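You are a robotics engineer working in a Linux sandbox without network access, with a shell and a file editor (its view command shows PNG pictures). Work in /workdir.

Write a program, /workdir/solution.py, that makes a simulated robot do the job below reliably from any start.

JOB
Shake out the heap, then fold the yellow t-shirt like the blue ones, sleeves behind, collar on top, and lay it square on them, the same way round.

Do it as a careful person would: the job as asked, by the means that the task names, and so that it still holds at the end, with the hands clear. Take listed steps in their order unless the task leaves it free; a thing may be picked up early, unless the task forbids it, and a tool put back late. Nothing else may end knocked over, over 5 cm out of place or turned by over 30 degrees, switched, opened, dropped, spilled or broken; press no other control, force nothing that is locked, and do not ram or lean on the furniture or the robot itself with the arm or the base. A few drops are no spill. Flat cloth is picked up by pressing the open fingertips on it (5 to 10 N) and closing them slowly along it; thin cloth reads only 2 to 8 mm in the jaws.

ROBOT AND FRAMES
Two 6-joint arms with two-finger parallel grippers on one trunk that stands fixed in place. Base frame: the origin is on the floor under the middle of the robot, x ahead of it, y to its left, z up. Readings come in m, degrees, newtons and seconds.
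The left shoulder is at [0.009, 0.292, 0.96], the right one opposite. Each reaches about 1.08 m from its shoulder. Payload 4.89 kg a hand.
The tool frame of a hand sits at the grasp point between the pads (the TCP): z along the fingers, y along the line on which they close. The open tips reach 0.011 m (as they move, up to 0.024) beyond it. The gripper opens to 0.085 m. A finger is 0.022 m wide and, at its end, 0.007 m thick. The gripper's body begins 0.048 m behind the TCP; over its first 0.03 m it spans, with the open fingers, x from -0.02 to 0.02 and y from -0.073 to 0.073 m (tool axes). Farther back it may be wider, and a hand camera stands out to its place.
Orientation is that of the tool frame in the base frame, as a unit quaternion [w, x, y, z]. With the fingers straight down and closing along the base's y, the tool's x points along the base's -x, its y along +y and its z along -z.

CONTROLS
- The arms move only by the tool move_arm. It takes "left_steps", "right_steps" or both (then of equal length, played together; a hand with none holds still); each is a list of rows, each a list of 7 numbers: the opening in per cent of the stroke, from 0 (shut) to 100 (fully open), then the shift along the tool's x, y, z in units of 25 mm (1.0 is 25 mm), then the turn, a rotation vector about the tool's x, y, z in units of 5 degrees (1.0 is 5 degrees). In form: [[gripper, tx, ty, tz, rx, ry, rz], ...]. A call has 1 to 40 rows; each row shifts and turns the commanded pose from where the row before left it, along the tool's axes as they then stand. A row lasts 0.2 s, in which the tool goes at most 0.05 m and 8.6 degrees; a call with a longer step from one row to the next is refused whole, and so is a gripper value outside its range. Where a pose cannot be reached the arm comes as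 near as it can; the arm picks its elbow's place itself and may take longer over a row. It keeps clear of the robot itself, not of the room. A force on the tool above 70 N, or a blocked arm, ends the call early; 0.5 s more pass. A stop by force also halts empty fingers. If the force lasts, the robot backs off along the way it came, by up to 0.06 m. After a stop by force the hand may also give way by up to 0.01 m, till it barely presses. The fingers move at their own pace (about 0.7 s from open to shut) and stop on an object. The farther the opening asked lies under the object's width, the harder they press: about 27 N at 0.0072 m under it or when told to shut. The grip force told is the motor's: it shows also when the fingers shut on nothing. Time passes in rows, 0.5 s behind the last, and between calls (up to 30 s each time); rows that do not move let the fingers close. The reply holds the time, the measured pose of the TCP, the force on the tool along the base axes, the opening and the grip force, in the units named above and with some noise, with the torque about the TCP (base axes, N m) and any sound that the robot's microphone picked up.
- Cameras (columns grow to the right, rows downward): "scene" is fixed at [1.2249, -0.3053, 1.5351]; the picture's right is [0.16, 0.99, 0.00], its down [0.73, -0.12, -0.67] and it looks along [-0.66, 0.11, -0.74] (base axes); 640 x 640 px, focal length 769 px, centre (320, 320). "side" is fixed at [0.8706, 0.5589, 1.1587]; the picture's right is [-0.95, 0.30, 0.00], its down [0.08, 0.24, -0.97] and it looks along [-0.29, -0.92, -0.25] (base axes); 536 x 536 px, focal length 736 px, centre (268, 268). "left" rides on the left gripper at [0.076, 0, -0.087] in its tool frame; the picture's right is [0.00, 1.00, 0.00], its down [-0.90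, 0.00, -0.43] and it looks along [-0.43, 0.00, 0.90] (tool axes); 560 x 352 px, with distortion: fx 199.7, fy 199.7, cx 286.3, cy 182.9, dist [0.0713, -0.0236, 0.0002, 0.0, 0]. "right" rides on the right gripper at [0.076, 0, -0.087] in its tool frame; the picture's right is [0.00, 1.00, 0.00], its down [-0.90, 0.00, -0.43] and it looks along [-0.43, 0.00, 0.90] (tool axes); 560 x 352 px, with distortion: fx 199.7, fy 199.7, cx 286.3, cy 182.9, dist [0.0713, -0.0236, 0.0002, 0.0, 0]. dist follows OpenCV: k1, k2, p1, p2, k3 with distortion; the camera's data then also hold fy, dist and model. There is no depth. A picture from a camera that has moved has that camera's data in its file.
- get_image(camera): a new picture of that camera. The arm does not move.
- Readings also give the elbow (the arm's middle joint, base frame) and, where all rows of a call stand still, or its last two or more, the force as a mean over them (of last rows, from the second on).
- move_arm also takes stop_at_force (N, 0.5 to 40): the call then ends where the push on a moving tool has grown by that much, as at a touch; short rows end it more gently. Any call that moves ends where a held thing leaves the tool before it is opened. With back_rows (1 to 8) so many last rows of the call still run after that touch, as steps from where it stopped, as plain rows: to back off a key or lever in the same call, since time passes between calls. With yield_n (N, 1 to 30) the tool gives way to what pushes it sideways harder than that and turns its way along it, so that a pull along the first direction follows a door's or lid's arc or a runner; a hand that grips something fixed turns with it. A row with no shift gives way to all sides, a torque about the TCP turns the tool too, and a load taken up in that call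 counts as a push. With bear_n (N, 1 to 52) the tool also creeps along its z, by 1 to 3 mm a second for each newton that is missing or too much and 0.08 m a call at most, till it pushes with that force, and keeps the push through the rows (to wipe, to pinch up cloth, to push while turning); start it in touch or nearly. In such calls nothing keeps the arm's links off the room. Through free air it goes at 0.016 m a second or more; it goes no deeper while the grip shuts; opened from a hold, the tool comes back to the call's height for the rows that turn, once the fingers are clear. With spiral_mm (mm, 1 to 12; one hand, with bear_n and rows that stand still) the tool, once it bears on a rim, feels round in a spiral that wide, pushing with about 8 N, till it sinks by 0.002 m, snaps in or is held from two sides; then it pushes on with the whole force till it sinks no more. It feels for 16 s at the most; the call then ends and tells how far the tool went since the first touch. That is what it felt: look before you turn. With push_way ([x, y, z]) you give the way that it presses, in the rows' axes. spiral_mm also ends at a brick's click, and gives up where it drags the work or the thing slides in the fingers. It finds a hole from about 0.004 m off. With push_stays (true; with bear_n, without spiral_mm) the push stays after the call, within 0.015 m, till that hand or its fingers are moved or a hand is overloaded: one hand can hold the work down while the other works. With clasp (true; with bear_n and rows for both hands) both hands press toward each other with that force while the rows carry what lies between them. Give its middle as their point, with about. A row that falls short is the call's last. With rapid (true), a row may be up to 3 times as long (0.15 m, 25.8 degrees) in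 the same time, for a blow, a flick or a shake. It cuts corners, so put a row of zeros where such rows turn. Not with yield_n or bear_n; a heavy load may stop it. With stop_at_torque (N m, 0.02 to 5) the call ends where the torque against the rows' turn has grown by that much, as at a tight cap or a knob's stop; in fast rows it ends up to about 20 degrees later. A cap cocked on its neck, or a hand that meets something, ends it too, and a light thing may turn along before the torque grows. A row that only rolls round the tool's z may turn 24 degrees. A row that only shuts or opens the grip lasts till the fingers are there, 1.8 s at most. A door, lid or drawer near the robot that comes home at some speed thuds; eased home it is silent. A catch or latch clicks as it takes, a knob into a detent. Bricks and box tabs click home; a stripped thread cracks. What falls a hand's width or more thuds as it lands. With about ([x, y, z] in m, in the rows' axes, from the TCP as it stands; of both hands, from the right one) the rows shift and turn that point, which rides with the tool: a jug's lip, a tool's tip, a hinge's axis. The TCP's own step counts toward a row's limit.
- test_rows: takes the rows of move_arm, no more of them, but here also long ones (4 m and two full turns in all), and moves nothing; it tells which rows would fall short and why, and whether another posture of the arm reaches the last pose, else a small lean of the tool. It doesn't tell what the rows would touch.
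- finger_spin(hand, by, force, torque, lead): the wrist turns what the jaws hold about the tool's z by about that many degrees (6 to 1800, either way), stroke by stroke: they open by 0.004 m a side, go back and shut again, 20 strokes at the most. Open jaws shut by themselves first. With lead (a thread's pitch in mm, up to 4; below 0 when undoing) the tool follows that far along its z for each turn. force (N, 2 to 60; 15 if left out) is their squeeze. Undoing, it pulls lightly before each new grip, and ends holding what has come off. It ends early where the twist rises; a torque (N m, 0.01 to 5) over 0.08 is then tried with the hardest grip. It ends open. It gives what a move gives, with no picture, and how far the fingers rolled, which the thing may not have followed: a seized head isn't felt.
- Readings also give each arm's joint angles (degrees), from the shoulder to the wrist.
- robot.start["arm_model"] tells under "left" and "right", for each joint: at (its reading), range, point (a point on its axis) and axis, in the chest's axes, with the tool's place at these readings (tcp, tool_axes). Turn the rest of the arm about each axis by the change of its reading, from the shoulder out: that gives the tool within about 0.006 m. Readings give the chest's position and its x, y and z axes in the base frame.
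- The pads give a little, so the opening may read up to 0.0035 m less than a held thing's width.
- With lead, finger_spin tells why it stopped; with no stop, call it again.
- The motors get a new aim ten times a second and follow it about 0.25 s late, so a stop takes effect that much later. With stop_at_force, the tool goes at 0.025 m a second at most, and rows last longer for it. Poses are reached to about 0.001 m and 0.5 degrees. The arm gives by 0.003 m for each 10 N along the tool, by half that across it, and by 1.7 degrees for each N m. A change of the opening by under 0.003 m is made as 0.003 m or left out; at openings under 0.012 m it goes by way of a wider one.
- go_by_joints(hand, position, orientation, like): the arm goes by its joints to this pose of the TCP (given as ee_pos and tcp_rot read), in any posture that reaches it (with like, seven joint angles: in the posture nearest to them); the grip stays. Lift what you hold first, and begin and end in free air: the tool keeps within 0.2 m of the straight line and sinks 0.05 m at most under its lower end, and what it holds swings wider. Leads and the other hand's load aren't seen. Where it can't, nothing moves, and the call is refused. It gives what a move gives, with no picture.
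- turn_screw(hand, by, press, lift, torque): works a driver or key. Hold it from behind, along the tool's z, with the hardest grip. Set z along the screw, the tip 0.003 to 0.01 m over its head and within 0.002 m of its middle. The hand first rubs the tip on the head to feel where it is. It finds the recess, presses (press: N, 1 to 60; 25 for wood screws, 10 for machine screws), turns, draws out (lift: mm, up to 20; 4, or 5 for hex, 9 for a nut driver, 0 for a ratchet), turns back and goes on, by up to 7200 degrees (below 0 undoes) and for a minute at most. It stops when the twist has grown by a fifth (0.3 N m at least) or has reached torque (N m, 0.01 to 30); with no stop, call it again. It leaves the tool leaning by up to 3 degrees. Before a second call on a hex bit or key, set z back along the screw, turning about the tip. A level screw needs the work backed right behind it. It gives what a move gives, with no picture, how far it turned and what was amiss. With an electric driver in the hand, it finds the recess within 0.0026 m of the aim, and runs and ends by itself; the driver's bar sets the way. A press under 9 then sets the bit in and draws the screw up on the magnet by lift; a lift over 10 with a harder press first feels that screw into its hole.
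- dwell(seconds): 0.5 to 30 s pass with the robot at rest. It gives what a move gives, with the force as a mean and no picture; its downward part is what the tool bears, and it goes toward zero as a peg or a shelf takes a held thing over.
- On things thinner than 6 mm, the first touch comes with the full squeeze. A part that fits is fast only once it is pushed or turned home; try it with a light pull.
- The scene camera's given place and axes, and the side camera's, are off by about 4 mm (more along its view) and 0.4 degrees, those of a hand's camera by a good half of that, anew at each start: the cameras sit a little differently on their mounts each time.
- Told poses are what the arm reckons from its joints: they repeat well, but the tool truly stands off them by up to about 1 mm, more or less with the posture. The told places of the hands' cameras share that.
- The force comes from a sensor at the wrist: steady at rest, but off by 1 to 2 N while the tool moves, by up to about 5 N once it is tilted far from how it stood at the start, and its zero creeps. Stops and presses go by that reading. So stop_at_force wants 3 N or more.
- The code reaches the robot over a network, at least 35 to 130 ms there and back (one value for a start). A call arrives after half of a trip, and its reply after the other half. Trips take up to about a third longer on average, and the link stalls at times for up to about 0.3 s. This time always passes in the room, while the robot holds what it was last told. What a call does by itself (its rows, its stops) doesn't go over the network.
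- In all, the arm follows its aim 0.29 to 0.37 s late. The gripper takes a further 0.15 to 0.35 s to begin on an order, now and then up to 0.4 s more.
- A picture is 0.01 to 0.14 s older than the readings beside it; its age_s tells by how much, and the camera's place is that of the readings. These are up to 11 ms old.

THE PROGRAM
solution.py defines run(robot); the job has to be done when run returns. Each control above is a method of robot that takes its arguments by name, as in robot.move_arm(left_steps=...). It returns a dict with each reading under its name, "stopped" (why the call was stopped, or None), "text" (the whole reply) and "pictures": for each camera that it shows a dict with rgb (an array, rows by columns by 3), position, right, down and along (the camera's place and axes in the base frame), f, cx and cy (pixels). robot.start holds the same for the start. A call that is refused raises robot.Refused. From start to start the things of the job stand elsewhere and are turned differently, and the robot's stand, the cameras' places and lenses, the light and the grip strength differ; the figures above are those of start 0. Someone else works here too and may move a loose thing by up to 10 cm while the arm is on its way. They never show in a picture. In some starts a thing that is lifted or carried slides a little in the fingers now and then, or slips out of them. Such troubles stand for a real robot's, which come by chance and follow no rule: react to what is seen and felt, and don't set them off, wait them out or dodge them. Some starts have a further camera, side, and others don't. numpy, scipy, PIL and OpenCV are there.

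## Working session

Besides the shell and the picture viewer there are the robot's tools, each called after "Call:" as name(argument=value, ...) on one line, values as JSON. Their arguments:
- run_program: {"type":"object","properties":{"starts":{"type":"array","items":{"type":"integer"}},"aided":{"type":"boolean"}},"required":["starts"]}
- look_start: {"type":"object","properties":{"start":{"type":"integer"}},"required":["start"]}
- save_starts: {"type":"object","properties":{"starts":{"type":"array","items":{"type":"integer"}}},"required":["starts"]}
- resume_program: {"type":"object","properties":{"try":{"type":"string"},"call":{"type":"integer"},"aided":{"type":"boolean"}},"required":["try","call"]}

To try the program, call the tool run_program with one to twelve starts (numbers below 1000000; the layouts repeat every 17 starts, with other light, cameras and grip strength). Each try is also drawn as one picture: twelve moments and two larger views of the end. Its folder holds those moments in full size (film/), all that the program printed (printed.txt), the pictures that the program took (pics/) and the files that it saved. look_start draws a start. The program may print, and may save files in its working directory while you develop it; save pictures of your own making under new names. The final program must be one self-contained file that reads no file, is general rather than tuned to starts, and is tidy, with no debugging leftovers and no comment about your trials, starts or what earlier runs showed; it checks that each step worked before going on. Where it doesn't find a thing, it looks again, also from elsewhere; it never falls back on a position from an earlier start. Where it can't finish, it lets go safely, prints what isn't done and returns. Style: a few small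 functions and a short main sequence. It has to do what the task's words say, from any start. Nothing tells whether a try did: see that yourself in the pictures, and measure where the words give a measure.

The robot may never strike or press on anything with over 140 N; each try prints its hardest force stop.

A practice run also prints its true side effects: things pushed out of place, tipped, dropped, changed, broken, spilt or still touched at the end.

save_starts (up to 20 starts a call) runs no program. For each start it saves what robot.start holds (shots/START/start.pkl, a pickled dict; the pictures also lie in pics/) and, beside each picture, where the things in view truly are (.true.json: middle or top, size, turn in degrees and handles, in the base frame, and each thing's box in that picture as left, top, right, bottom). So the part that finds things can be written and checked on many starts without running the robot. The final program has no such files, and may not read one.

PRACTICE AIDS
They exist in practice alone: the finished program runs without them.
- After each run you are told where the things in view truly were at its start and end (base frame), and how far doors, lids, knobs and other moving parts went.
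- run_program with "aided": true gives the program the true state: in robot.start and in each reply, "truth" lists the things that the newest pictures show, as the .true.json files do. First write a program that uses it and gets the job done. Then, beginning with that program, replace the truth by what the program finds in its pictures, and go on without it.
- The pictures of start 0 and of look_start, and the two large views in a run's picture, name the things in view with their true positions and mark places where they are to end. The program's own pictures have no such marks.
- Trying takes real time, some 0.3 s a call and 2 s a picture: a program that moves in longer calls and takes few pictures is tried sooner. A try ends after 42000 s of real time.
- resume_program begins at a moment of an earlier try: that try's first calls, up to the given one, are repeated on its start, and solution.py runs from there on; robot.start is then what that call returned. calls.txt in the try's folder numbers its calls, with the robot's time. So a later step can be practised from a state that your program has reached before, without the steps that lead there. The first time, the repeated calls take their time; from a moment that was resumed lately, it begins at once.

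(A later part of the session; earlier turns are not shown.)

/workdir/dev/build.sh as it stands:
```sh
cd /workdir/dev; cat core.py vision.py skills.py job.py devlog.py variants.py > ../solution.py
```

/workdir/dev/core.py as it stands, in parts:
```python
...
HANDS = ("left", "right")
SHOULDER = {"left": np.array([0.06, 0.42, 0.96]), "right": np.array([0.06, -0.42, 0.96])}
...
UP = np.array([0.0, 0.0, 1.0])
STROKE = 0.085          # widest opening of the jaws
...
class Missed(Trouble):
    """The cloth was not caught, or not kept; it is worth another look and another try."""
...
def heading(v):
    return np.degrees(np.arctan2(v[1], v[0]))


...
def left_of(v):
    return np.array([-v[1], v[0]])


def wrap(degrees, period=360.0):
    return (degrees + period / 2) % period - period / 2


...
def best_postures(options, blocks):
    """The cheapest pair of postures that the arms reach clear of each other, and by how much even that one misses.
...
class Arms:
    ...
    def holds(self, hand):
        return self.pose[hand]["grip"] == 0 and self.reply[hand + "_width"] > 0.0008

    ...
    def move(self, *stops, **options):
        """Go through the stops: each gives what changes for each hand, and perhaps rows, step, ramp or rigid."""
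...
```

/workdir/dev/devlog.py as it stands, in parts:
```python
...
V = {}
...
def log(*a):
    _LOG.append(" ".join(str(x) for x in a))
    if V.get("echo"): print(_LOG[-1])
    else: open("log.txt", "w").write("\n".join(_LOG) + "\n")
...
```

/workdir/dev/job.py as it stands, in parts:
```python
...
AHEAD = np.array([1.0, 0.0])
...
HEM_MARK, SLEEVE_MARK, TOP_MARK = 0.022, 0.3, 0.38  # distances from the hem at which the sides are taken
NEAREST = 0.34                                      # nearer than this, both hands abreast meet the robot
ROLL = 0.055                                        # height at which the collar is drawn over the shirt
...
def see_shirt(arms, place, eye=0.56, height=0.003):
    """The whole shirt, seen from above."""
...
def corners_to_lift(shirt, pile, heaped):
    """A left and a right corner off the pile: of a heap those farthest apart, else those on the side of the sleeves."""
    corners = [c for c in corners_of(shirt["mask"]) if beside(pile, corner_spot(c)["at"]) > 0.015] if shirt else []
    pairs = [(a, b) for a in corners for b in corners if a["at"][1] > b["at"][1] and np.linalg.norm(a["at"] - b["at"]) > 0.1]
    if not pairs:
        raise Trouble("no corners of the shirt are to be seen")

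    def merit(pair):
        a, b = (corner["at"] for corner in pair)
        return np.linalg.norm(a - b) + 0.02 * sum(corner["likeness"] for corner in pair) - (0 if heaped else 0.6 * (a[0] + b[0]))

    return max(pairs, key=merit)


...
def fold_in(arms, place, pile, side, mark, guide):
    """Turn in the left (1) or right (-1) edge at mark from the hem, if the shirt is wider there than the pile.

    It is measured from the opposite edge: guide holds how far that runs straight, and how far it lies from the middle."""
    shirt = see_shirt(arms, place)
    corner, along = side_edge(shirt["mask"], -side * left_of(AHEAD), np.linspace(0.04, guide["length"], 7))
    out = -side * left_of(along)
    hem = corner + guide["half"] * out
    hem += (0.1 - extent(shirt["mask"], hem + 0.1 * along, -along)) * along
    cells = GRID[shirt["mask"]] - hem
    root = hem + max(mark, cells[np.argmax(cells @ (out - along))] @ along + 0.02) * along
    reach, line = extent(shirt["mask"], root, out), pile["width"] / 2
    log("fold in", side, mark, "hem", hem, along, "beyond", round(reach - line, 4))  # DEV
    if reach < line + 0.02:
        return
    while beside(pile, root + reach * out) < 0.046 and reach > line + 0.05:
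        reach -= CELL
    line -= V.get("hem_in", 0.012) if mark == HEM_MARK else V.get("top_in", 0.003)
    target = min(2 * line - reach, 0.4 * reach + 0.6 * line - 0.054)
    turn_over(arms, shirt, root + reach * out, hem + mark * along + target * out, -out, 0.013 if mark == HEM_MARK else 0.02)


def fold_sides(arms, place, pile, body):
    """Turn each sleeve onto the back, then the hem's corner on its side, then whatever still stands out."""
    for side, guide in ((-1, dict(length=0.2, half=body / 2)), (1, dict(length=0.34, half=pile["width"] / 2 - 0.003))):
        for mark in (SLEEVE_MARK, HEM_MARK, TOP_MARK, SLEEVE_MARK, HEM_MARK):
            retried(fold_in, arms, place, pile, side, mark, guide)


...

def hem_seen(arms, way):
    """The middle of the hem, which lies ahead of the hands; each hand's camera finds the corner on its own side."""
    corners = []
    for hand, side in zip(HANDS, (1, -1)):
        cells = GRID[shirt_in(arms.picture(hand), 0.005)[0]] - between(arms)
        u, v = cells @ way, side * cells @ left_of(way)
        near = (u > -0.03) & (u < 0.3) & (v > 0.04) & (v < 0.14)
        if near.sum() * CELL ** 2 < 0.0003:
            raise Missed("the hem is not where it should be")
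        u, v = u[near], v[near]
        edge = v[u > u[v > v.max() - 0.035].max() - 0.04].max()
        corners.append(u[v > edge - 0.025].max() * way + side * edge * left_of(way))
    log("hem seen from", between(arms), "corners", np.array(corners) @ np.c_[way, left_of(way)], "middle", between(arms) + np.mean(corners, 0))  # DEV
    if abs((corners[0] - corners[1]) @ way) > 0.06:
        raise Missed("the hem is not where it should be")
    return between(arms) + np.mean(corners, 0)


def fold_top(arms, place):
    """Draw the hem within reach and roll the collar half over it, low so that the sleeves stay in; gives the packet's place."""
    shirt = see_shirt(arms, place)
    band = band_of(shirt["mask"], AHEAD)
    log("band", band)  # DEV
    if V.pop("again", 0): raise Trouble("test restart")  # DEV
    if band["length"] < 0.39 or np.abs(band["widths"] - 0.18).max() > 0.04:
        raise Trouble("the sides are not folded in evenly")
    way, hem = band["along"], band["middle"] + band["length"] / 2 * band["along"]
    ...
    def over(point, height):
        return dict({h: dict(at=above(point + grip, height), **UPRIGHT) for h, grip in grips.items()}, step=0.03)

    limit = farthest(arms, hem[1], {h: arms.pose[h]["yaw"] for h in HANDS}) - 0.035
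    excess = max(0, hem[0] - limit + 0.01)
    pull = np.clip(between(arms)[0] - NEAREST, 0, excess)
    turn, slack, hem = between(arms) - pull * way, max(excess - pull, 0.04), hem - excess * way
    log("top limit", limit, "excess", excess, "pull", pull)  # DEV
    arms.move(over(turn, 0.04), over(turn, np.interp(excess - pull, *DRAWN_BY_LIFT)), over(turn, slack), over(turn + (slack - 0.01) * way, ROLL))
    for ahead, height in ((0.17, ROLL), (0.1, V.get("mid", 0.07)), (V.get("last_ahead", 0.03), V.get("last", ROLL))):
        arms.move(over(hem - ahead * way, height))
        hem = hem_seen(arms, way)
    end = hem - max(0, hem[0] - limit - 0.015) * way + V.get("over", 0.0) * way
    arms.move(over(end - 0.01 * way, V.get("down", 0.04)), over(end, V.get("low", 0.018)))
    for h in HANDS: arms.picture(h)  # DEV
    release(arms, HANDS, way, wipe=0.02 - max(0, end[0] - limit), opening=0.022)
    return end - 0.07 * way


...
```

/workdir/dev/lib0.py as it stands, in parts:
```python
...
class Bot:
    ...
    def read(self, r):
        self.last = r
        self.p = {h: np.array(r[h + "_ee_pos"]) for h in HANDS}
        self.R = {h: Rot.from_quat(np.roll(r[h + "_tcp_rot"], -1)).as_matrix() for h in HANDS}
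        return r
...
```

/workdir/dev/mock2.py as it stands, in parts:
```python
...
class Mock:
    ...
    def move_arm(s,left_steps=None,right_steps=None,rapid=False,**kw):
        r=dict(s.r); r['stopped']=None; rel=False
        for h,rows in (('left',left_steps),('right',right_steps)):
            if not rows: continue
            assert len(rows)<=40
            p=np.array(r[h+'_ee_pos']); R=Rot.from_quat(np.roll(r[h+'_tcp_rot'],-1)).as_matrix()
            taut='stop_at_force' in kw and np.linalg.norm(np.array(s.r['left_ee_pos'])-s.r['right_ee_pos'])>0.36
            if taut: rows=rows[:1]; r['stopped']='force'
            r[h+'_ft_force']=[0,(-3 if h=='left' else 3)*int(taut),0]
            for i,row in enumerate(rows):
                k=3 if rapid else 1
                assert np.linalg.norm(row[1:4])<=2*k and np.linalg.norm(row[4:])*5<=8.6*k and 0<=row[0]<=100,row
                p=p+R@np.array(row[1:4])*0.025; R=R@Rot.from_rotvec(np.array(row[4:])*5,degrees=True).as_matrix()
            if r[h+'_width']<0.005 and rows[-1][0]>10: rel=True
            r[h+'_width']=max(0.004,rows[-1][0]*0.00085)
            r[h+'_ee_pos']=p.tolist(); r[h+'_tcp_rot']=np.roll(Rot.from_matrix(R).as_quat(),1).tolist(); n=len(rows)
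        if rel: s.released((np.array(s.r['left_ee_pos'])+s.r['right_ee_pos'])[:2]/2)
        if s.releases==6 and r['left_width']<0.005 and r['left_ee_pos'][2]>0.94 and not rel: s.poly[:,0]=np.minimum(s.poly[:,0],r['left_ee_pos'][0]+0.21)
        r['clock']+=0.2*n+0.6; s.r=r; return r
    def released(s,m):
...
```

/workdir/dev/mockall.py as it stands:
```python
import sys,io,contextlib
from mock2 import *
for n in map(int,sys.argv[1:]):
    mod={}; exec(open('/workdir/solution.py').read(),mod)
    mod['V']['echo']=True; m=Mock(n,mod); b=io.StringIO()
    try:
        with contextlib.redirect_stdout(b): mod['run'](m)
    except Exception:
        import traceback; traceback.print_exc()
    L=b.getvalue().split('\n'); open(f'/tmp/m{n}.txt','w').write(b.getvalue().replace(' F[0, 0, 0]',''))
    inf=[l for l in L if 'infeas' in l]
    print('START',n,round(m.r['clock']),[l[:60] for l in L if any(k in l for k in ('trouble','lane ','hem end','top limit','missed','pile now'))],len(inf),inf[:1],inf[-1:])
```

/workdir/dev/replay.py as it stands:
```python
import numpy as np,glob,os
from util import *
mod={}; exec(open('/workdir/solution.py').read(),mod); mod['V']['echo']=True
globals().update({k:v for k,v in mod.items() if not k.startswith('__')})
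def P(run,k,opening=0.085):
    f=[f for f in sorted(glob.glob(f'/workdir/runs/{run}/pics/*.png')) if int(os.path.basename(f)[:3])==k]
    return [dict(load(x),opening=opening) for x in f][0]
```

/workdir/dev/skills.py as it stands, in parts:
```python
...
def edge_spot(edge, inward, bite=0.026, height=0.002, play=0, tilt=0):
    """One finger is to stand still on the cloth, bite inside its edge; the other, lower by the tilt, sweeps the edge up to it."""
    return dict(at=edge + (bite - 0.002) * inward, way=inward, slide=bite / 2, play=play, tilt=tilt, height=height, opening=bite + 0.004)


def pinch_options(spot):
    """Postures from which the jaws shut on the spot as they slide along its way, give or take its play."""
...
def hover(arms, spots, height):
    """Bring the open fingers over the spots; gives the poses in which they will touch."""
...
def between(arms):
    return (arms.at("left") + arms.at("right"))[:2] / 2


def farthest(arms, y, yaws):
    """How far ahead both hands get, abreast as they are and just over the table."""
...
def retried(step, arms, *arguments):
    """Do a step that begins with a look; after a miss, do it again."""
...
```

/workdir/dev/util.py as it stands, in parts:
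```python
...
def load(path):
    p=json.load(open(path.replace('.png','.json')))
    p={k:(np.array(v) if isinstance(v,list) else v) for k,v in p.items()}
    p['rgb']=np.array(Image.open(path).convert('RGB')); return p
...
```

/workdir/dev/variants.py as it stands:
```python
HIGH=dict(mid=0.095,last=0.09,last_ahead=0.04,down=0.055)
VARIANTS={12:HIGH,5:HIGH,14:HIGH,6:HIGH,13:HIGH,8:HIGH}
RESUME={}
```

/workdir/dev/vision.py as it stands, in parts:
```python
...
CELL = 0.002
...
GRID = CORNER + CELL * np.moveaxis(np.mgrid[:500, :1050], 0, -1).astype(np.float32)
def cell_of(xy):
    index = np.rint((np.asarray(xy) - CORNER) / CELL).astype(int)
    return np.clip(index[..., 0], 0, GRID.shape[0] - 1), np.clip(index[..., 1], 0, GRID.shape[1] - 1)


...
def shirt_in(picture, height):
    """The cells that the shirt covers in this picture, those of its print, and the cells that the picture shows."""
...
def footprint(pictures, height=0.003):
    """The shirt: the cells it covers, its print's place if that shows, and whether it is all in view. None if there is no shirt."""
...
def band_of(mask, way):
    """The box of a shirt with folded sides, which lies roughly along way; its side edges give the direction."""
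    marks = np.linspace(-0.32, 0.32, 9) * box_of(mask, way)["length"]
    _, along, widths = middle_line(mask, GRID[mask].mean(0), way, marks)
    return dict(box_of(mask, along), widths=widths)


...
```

```bash
cd /workdir/dev; python - <<'E'
def sub(path, a, b):
    s=open(path).read(); assert s.count(a)==1,(path,a,s.count(a)); open(path,'w').write(s.replace(a,b))
sub('core.py','self.pose[hand]["grip"] == 0 and self.reply[hand + "_width"] > 0.0008','self.pose[hand]["grip"] == 0 and 0.0008 < self.reply[hand + "_width"] < 0.03')
sub('job.py','if reach < line + 0.02:','if reach < line + (0.012 if mark == HEM_MARK else 0.02):')
sub('job.py','V.get("hem_in", 0.012) if mark == HEM_MARK else V.get("top_in", 0.003)','guide["tuck"] if mark == HEM_MARK else V.get("top_in", 0.003)')
sub('job.py','''    for side, guide in ((-1, dict(length=0.2, half=body / 2)), (1, dict(length=0.34, half=pile["width"] / 2 - 0.003))):
''','''    guides = {-1: dict(length=0.2, half=body / 2, tuck=0.01), 1: dict(length=0.34, half=pile["width"] / 2 - 0.003, tuck=0.018)}
    for side, guide in guides.items():
''')
sub('job.py','''    It is measured from the opposite edge: guide holds how far that runs straight, and how far it lies from the middle."""''',
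'''    It is measured from the opposite edge. guide holds how far that runs straight, how far it lies from the middle,
    and how much farther the hem is tucked in, so that it ends hidden under the shoulders."""''')
s=open('job.py').read()
a=s.index('def hem_seen('); b=s.index('def fold_top(')
s=s[:a]+'''def slide_ahead(arms, place):
    """If the collar lies too near the robot for both hands, draw the shirt ahead under the left hand's fingertips."""
    band = band_of(see_shirt(arms, place)["mask"], AHEAD)
    way = band["along"]
    short = NEAREST + 0.015 - (band["middle"] - band["length"] / 2 * way)[0]
    if short > 0.02:
        spot = dict(at=band["middle"] + (band["length"] / 2 - 0.05) * way, way=left_of(way), slide=0, play=0, tilt=0, height=0, opening=STROKE)
        start = hover(arms, dict(left=spot), 0.08)["left"]["at"]
        arms.move(dict(left=dict(at=start), step=0.03, rigid=True))
        arms.move(dict(left={}, rows=5, rigid=True), dict(left=dict(at=start + np.append(short * way, 0)), step=0.015, rigid=True), bear_n=4)
        arms.move(dict(left=dict(at=arms.at("left") + 0.08 * UP), rigid=True))


def lower_half(arms, way):
    """The middle of the hem, and how far the fold's right end leads its left; each hand's camera sees the edge on its side."""
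    corners, folds = [], []
    for hand, out in zip(HANDS, (left_of(way), -left_of(way))):
        mask, _, seen = shirt_in(arms.picture(hand), 0.007)
        u, v = ((GRID[mask] - between(arms)) @ np.c_[way, out]).T
        u, v = (values[(np.abs(u) < 0.3) & (np.abs(v - 0.09) < 0.05)] for values in (u, v))
        if (u > 0).sum() * CELL ** 2 < 0.0002:
            raise Missed("the hem is not where it should be")
        rim = u[v > v.max() - 0.04]
        for ends, sign in ((corners, 1), (folds, -1)):
            edge = v[sign * u > np.max(sign * rim) - 0.04].max()
            ends.append(between(arms) + sign * np.max(sign * u[v > edge - 0.025]) * way + edge * out)
        if not seen[cell_of(folds[-1] - 0.01 * way - 0.025 * out)] or not seen[cell_of(folds[-1] - 0.01 * way)]:
            folds.pop()
    log("hem seen from", between(arms), "middle", np.mean(corners, 0), "askew", round((corners[1] - corners[0]) @ way, 3), "lead", round((folds[1] - folds[0]) @ way, 4) if len(folds) == 2 else None)  # DEV
    if abs((corners[1] - corners[0]) @ way) > 0.06:
        raise Missed("the hem is not where it should be")
    return np.mean(corners, 0), np.clip((folds[1] - folds[0]) @ way, -0.015, 0.015) if len(folds) == 2 else 0


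'''+s[b:]
open('job.py','w').write(s)
sub('job.py','''    for ahead, height in ((0.17, ROLL), (0.1, V.get("mid", 0.07)), (V.get("last_ahead", 0.03), V.get("last", ROLL))):
        arms.move(over(hem - ahead * way, height))
        hem = hem_seen(arms, way)
''','''    for ahead, height in ((0.17, ROLL), (0.1, V.get("mid", 0.095)), (0.04, V.get("last", 0.09))):
        arms.move(over(hem - ahead * way, height))
        hem, lead = lower_half(arms, way)
        grips.update({h: grips[h] + side * V.get("gain", 0.4) * lead * way for h, side in zip(HANDS, (1, -1))})
''')
sub('job.py','V.get("down", 0.04)','V.get("down", 0.055)')
sub('job.py','''    for h in HANDS: arms.picture(h)  # DEV
''','')
sub('job.py','''    fold_sides(arms, place, pile, body)
    place = retried(fold_top''','''    fold_sides(arms, place, pile, body)
    slide_ahead(arms, place)
    place = retried(fold_top''')
E
echo 'VARIANTS={}
RESUME={}' > variants.py; bash build.sh
cat > t2.py <<'E'
from replay import *
import json,re,sys
class A:
    def __init__(s,run,k,mid): s.run,s.k,s.mid=run,k,mid
    def at(s,h): return np.r_[s.mid,0]
    def picture(s,h): return P(s.run,s.k if h=='left' else min(q[0] for q in Q if q[0]>s.k),0.004)
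np.set_printoptions(precision=3,suppress=True)
for d in sorted(glob.glob(f'/workdir/runs/{sys.argv[1]}_start*')):
    run=os.path.basename(d); T=open(d+'/log.txt').read()
    if '\npacket' not in T: continue
    fs=sorted(glob.glob(d+'/pics/*.png'))
    Q=[(int(os.path.basename(f)[:3]),os.path.basename(f)[4:-4],json.load(open(f[:-3]+'json'))['position'][2]) for f in fs]
    high=[p[0] for p in Q if p[1]=='left' and p[2]>1.25 and p[0]>0]
    low=[p[0] for p in Q if p[1]=='left' and p[0]>high[-1]][1:4]
    b=band_of(footprint([P(run,high[-1])])['mask'],AHEAD)
    print(run,re.findall(r'middle (\[.*?\])\n',T))
    for k,o in zip(low,re.findall(r'hem seen from \[(.*?)\]',T)):
        lower_half(A(run,k,np.array(o.split(),float)),b['along'])
E
python t2.py 019; python mockall.py 12 16 5 2 | cut -c1-330; grep -n -A14 "^band" /tmp/m16.txt | cut -c1-200;  grep -B12 "^band" /tmp/m16.txt | cut -c1-200
```

```text
019_start278479 ['[0.749 0.433]', '[0.744 0.433]', '[0.762 0.44 ]']
hem seen from [0.575 0.43 ] middle [0.747 0.433] askew -0.015 lead 0.0112
hem seen from [0.649 0.429] middle [0.742 0.434] askew -0.009 lead 0.0031
hem seen from [0.714 0.432] middle [0.761 0.439] askew 0.005 lead None
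019_start285605 ['[0.649 0.493]', '[0.645 0.493]', '[0.643 0.493]']
hem seen from [0.466 0.487] middle [0.647 0.493] askew 0.0 lead -0.0021
hem seen from [0.549 0.485] middle [0.643 0.492] askew 0.0 lead 0.0019
hem seen from [0.605 0.49 ] middle [0.642 0.493] askew -0.001 lead 0.0032
019_start33329 ['[0.744 0.418]', '[0.741 0.418]', '[0.747 0.419]']
hem seen from [0.575 0.428] middle [0.742 0.418] askew -0.007 lead -0.0023
hem seen from [0.644 0.417] middle [0.739 0.417] askew -0.005 lead -0.0024
hem seen from [0.711 0.417] middle [0.746 0.419] askew 0.001 lead None
019_start400458 ['[0.747 0.424]', '[0.744 0.425]', '[0.745 0.427]']
hem seen from [0.555 0.433] middle [0.744 0.425] askew -0.003 lead 0.0119
hem seen from [0.647 0.419] middle [0.742 0.425] askew 0.001 lead 0.0175
hem seen from [0.704 0.423] middle [0.744 0.426] askew 0.005 lead None
019_start519778 ['[0.738 0.418]', '[0.741 0.425]', '[0.758 0.428]']
hem seen from [0.565 0.434] middle [0.736 0.418] askew -0.034 lead 0.0057
hem seen from [0.638 0.417] middle [0.739 0.424] askew -0.008 lead 0.0237
hem seen from [0.711 0.424] middle [0.757 0.428] askew 0.012 lead None
019_start591533 ['[0.634 0.498]', '[0.631 0.498]', '[0.639 0.498]']
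hem seen from [0.457 0.484] middle [0.632 0.497] askew -0.022 lead -0.0104
hem seen from [0.535 0.488] middle [0.629 0.498] askew -0.012 lead -0.0028
hem seen from [0.601 0.494] middle [0.638 0.498] askew -0.01 lead None
019_start695006 ['[0.596 0.554]', '[0.592 0.554]', '[0.593 0.554]']
hem seen from [0.405 0.555] middle [0.593 0.553] askew -0.0 lead 0.0077
hem seen from [0.496 0.555] middle [0.591 0.554] askew 0.004 lead 0.0057
hem seen from [0.552 0.554] middle [0.592 0.554] askew 0.002 lead None
019_start724051 ['[0.759 0.325]', '[0.755 0.324]', '[0.765 0.327]']
hem seen from [0.585 0.33 ] middle [0.757 0.325] askew 0.003 lead 0.0012
hem seen from [0.659 0.322] middle [0.754 0.324] askew 0.001 lead 0.0053
hem seen from [0.725 0.323] middle [0.765 0.327] askew 0.007 lead 0.0213
019_start770266 ['[0.762 0.337]', '[0.756 0.337]', '[0.757 0.337]']
hem seen from [0.586 0.325] middle [0.76  0.337] askew -0.012 lead -0.0076
hem seen from [0.662 0.33 ] middle [0.756 0.338] askew -0.012 lead 0.0012
hem seen from [0.716 0.335] middle [0.755 0.337] askew -0.01 lead -0.0085
019_start825341 ['[0.707 0.452]', '[0.7   0.452]', '[0.698 0.452]']
hem seen from [0.525 0.441] middle [0.705 0.452] askew -0.003 lead 0.0035
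hem seen from [0.607 0.449] middle [0.699 0.452] askew 0.001 lead 0.0092
hem seen from [0.66  0.451] middle [0.698 0.452] askew 0.004 lead 0.0014
019_start827455 ['[0.761 0.412]', '[0.758 0.413]', '[0.76  0.415]']
hem seen from [0.585 0.42 ] middle [0.759 0.412] askew -0.007 lead 0.0154
hem seen from [0.66  0.412] middle [0.756 0.412] askew -0.005 lead 0.0194
hem seen from [0.718 0.413] middle [0.76  0.414] askew -0.001 lead None
START 12 175 ['hem end 0.71 0', 'top limit 0.5949999999999999 excess 0.14788221086516906 pull', 'pile now (array([-0.001, -0.   ]), np.float64(0.019811630249'] 0 [] []
START 16 178 ['hem end 0.7 0', 'top limit 0.5849999999999999 excess 0.15188511762697277 pull', 'pile now (array([-0.001, -0.001]), np.float64(0.020072937011'] 14 ["   infeasible 0.0034 {'left': array([0.606, 0.707, 0.742]), 'right': array([0.607, 0.421, 0.745])}"] ["   infeasible 0.0003 {'left': array([0.703, 0.702, 0.748]), 'ri
START 5 164 ['hem end 0.755 0', 'top limit 0.6449999999999999 excess 0.14600000715255745 pull', 'pile now (array([-0.001, -0.   ]), np.float64(-0.00262832641'] 2 ["   infeasible 0.0009 {'left': array([0.781, 0.654, 0.748]), 'right': array([0.781, 0.371, 0.748])}"] ["   infeasible 0.0009 {'left': array([0.781, 0.654, 0.748]), 'ri
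START 2 160 ['hem end 0.755 0', 'top limit 0.765 excess 0.025884106960028956 pull 0.025884106', 'pile now (array([-0.001,  0.   ]), np.float64(-0.10742378234'] 0 [] []
134:band {'middle': array([0.513, 0.553]), 'along': array([ 1.   , -0.004]), 'length': np.float64(0.4277225275248218), 'width': np.float64(0.18506537330059686), 'widths': array([0.184, 0.184, 0.184, 0
135-[    4s  130.8] 22r l:[0.309, 0.632, 0.823] y-90 l[6, 5] w40.5 r:[0.308, 0.478, 0.826] y130 l[-12, 18] w40.5 
136-   pic left
137-   changed 0.0 seen 0.9275874249381844
138-   pic right
139-   changed 0.0 seen 1.0
140-[    4s  132.2]  4r l:[0.309, 0.632, 0.744] y-90 l[6, 6] w40.5 r:[0.308, 0.478, 0.747] y130 l[-11, 23] w40.5 
141-[    4s  134.0]  6r l:[0.328, 0.632, 0.744] y-90 l[6, 6] w4.0 r:[0.322, 0.489, 0.747] y130 l[-11, 23] w4.0 
142-top limit 0.5849999999999999 excess 0.15188511762697277 pull 0.0
143-[    4s  136.6] 10r l:[0.328, 0.632, 0.958] y-90 l[0, 0] w4.0 r:[0.322, 0.489, 0.958] y130 l[-6, 18] w4.0 
144-[    4s  139.0]  9r l:[0.469, 0.631, 0.794] y-90 l[0, 0] w4.0 r:[0.464, 0.489, 0.794] y130 l[6, 18] w4.0 
145-[    4s  140.2]  3r l:[0.408, 0.625, 0.794] y-90 l[0, 0] w4.0 r:[0.402, 0.482, 0.794] y130 l[0, 12] w4.0 
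146-   pic left
147-   pic right
148-hem seen from [0.405 0.553] middle [0.534 0.553] askew 0.001 lead None
fold in 1 0.3 hem [0.727 0.546] [-1.     0.009] beyond 0.0066
[    4s  115.6]  1r l:[0.541, 0.553, 1.185] y0 l[-2, 0] w85.0 r:[0.45, -0.35, 1.1] y0 l[0, 0] w85.0 
   pic left
fold in 1 0.022 hem [0.727 0.546] [-1.     0.009] beyond 0.009
[    4s  116.4]  1r l:[0.541, 0.553, 1.185] y0 l[-2, 0] w85.0 r:[0.45, -0.35, 1.1] y0 l[0, 0] w85.0 
   pic left
[    4s  118.8]  9r l:[0.677, 0.552, 0.819] y-0 l[0, 0] w85.0 
[    4s  120.0]  3r l:[0.677, 0.552, 0.739] y-0 l[0, 0] w85.0 
[    4s  122.4]  9r l:[0.733, 0.552, 0.739] y-0 l[0, 0] w85.0 
[    4s  123.4]  2r l:[0.733, 0.552, 0.819] y-0 l[0, 0] w85.0 
[    4s  125.8]  9r l:[0.541, 0.553, 1.185] y0 l[-2, 0] w85.0 r:[0.45, -0.35, 1.1] y0 l[0, 0] w85.0 
   pic left
band {'middle': array([0.513, 0.553]), 'along': array([ 1.   , -0.004]), 'length': np.float64(0.4277225275248218), 'width': np.float64(0.18506537330059686), 'widths': array([0.184, 0.184, 0.184, 0.184
```

```bash
cd /workdir/dev; python - <<'E'
s=open('mock2.py').read()
s=s.replace("        if rel: s.released(","        if kw.get('bear_n')==4: s.poly=s.poly+(np.array(r['left_ee_pos'])-s.r['left_ee_pos'])[:2]\n        if rel: s.released(")
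open('mock2.py','w').write(s)
E
python mockall.py 12 16 | cut -c1-330; grep -A42 "^band" /tmp/m16.txt | grep -v "pic\|changed" | cut -c1-200; grep -A12 "^band" /tmp/m12.txt | grep -v "pic\|changed" | cut -c1-200
```

```text
START 12 175 ['hem end 0.71 0', 'top limit 0.5849999999999999 excess 0.2060000071525575 pull ', 'pile now (array([-0.001, -0.   ]), np.float64(0.076217651367'] 0 [] []
START 16 178 ['hem end 0.7 0', 'top limit 0.5549999999999998 excess 0.23794784601696406 pull', 'pile now (array([-0.001,  0.   ]), np.float64(0.207412719726'] 14 ["   infeasible 0.0034 {'left': array([0.606, 0.707, 0.742]), 'right': array([0.607, 0.421, 0.745])}"] ["   infeasible 0.0003 {'left': array([0.703, 0.702, 0.748]), 'ri
band {'middle': array([0.569, 0.552]), 'along': array([ 1.   , -0.002]), 'length': np.float64(0.42802408075215737), 'width': np.float64(0.18592717533274472), 'widths': array([0.184, 0.186, 0.186, 0.18
[    4s  130.2] 19r l:[0.366, 0.623, 0.822] y-90 l[6, 0] w41.8 r:[0.364, 0.481, 0.824] y120 l[-2, 16] w41.8 
[    4s  131.6]  4r l:[0.366, 0.623, 0.743] y-90 l[6, 0] w41.8 r:[0.364, 0.481, 0.745] y120 l[-2, 16] w41.8 
[    4s  133.4]  6r l:[0.385, 0.623, 0.743] y-90 l[6, 0] w4.0 r:[0.38, 0.491, 0.745] y120 l[-2, 16] w4.0 
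top limit 0.5549999999999998 excess 0.23794784601696406 pull 0.04271535858447878
[    5s  136.0] 10r l:[0.342, 0.623, 0.989] y-90 l[0, -6] w4.0 r:[0.338, 0.491, 0.989] y120 l[0, 18] w4.0 
[    5s  138.6] 10r l:[0.528, 0.623, 0.794] y-90 l[0, 0] w4.0 r:[0.523, 0.49, 0.794] y120 l[12, 24] w4.0 
[    5s  140.4]  6r l:[0.377, 0.619, 0.794] y-90 l[0, -6] w4.0 r:[0.373, 0.486, 0.794] y120 l[0, 12] w4.0 
hem seen from [0.375 0.553] middle [0.548 0.553] askew 0.0 lead 0.0002
[    5s  141.6]  3r l:[0.45, 0.619, 0.834] y-90 l[0, 0] w4.0 r:[0.446, 0.487, 0.834] y120 l[0, 18] w4.0 
hem seen from [0.448 0.553] middle [0.55  0.553] askew 0.0 lead 0.0022
[    5s  142.8]  3r l:[0.513, 0.619, 0.829] y-90 l[0, 0] w4.0 r:[0.507, 0.487, 0.829] y120 l[6, 24] w4.0 
hem seen from [0.51  0.553] middle [0.552 0.552] askew 0.0 lead 0.0002
[    5s  144.2]  4r l:[0.555, 0.618, 0.757] y-90 l[0, 0] w4.0 r:[0.549, 0.486, 0.757] y120 l[12, 24] w4.0 
[    5s  146.2]  7r l:[0.586, 0.618, 0.817] y-90 l[0, 0] w22.0 r:[0.58, 0.486, 0.817] y120 l[18, 30] w22.0 
[    5s  150.8] 20r l:[0.45, 0.8, 1.1] y0 l[0, 0] w85.0 r:[0.594, 0.23, 1.042] y-30 l[-3, 4] w85.0 
pile [0.555 0.262] [0.928 0.371] 0.2163579125404358 0.18072042953968048
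[    5s  154.2] 14r l:[0.517, 0.552, 1.075] y-0 l[-2, 0] w85.0 r:[0.45, -0.35, 1.1] y0 l[0, 0] w85.0 
packet {'middle': array([0.442, 0.553]), 'along': array([1., 0.]), 'length': np.float64(0.2220000137090683), 'width': np.float64(0.1840000410079956), 'widths': array([0.184, 0.184, 0.184, 0.184, 0.184
[    6s  158.8] 20r l:[0.346, 0.608, 0.826] y-90 l[6, -5] w38.0 r:[0.344, 0.488, 0.828] y120 l[-5, 20] w38.0 
[    6s  160.2]  4r l:[0.346, 0.608, 0.747] y-90 l[6, -5] w38.0 r:[0.344, 0.488, 0.749] y120 l[-5, 20] w38.0 
[    6s  162.0]  6r l:[0.363, 0.608, 0.747] y-90 l[6, -5] w4.0 r:[0.359, 0.496, 0.749] y120 l[-5, 20] w4.0 
[    6s  164.2]  8r l:[0.463, 0.608, 1.024] y-90 l[0, 0] w4.0 r:[0.459, 0.496, 1.026] y120 l[6, 30] w4.0 
[    6s  166.4]  8r l:[0.686, 0.373, 1.013] y-68 l[0, 0] w4.0 r:[0.724, 0.268, 1.013] y142 l[18, 12] w4.0 
pile now (array([-0.001,  0.   ]), np.float64(0.20741271972655895), 0.21644158256053925, 0.17947922241687775)
band {'middle': array([0.568, 0.55 ]), 'along': array([1., 0.]), 'length': np.float64(0.42599999499320984), 'width': np.float64(0.1859998960494995), 'widths': array([0.186, 0.186, 0.186, 0.186, 0.186,
[    4s  129.8] 19r l:[0.366, 0.619, 0.822] y-90 l[6, 0] w42.0 r:[0.364, 0.477, 0.824] y120 l[-2, 16] w42.0 
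[    4s  131.2]  4r l:[0.366, 0.619, 0.743] y-90 l[6, 0] w42.0 r:[0.364, 0.477, 0.745] y120 l[-2, 16] w42.0 
[    4s  133.0]  6r l:[0.385, 0.619, 0.743] y-90 l[6, 0] w4.0 r:[0.381, 0.487, 0.745] y120 l[-2, 16] w4.0 
top limit 0.5849999999999999 excess 0.2060000071525575 pull 0.04282667094396503
[    4s  135.6] 10r l:[0.342, 0.619, 0.989] y-90 l[0, -6] w4.0 r:[0.338, 0.487, 0.989] y120 l[0, 18] w4.0 
[    4s  138.2] 10r l:[0.495, 0.619, 0.794] y-90 l[0, 0] w4.0 r:[0.491, 0.487, 0.794] y120 l[12, 18] w4.0 
[    4s  139.4]  3r l:[0.407, 0.616, 0.794] y-90 l[0, -6] w4.0 r:[0.403, 0.484, 0.794] y120 l[0, 12] w4.0 
```

```bash
cd /workdir/dev; cat > t4.py <<'E'
from replay import *
V['echo']=False
class A: pass
for lane in (0.5,0.53,0.555):
  print('lane',lane)
  for x in (0.3,0.33,0.355,0.38,0.41):
    row=[]
    for yaw in (60,70,80,90,100,110,120,130):
        sp={h:dict(edge_spot(np.array([x,lane+s*0.07]),AHEAD,0.038,0.003,40,6),yaw=y) for h,s,y in (('left',1,-90),('right',-1,90))}
        o={h:pinch_options(sp[h]) for h in HANDS}
        for h,op in o.items():
            outward=heading((op['at']-SHOULDER[h]).T)+(10 if h=='left' else -10); op['yaw']=outward+wrap(op['yaw']-outward)
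        k=np.abs(o['right']['yaw']-yaw)<1; o['right']={n:v[k] for n,v in o['right'].items()}
        p,m=best_postures(o,{})
        row.append(f"{yaw}:{1000*m:4.1f}/{np.linalg.norm(p['right']['lean']):2.0f}")
    print('  x',x,' '.join(row))
  a=A(); a.blocks={}; a.at=lambda h:np.array([0,0.067 if h=='left' else -0.067,0])
  print('  farthest',{yaw:round(farthest(a,lane,dict(left=-90,right=yaw)),2) for yaw in (60,70,80,90,100,110,120,130)})
E
python t4.py
```

```text
lane 0.5
  x 0.3 60:26.6/45 70:14.8/45 80: 0.0/45 90: 0.0/45 100: 0.0/31 110: 0.0/36 120: 0.0/31 130: 0.0/26
  x 0.33 60:15.5/45 70: 0.8/45 80: 0.0/40 90: 0.0/31 100: 0.0/21 110: 0.0/16 120: 0.0/16 130: 0.0/12
  x 0.355 60: 3.0/45 70: 0.0/40 80: 0.0/26 90: 0.0/21 100: 0.0/16 110: 0.0/12 120: 0.0/12 130: 0.0/ 8
  x 0.38 60: 0.0/ 8 70: 0.0/26 80: 0.0/16 90: 0.0/12 100: 0.0/12 110: 0.0/ 8 120: 0.0/ 8 130: 0.0/ 6
  x 0.41 60: 0.0/16 70: 0.0/12 80: 0.0/12 90: 0.0/12 100: 0.0/ 8 110: 0.0/ 8 120: 0.0/ 6 130: 0.0/ 6
  farthest {60: np.float64(0.72), 70: np.float64(0.72), 80: np.float64(0.72), 90: np.float64(0.72), 100: np.float64(0.72), 110: np.float64(0.72), 120: np.float64(0.72), 130: np.float64(0.72)}
lane 0.53
  x 0.3 60:30.4/45 70:31.3/45 80:16.9/45 90: 0.0/45 100: 0.0/40 110: 0.0/31 120: 0.0/26 130: 0.0/21
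  x 0.33 60:24.5/45 70:11.2/45 80: 0.0/40 90: 0.0/36 100: 0.0/26 110: 0.0/21 120: 0.0/21 130: 0.0/16
  x 0.355 60: 9.3/45 70: 0.0/45 80: 0.0/36 90: 0.0/26 100: 0.0/21 110: 0.0/16 120: 0.0/12 130: 0.0/12
  x 0.38 60: 0.0/45 70: 0.0/36 80: 0.0/26 90: 0.0/16 100: 0.0/12 110: 0.0/12 120: 0.0/ 8 130: 0.0/ 8
  x 0.41 60: 0.0/16 70: 0.0/16 80: 0.0/12 90: 0.0/12 100: 0.0/12 110: 0.0/12 120: 0.0/12 130: 0.0/16
  farthest {60: np.float64(0.68), 70: np.float64(0.68), 80: np.float64(0.68), 90: np.float64(0.68), 100: np.float64(0.68), 110: np.float64(0.68), 120: np.float64(0.68), 130: np.float64(0.68)}
lane 0.555
  x 0.3 60:35.7/45 70:39.4/45 80:24.9/45 90: 5.4/45 100: 0.0/40 110: 0.0/36 120: 0.0/31 130: 0.0/26
  x 0.33 60:30.3/45 70:18.5/45 80: 0.0/45 90: 0.0/40 100: 0.0/31 110: 0.0/26 120: 0.0/21 130: 0.0/21
  x 0.355 60:15.3/45 70: 0.1/45 80: 0.0/40 90: 0.0/31 100: 0.0/26 110: 0.0/21 120: 0.0/16 130: 0.0/16
  x 0.38 60: 0.8/45 70: 0.0/40 80: 0.0/31 90: 0.0/21 100: 0.0/16 110: 0.0/16 120: 0.0/16 130: 0.0/21
  x 0.41 60: 0.0/36 70: 0.0/21 80: 0.0/21 90: 0.0/21 100: 0.0/21 110: 0.0/21 120: 0.0/21 130: 0.0/26
  farthest {60: np.float64(0.64), 70: np.float64(0.64), 80: np.float64(0.64), 90: np.float64(0.64), 100: np.float64(0.64), 110: np.float64(0.64), 120: np.float64(0.64), 130: np.float64(0.64)}
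```

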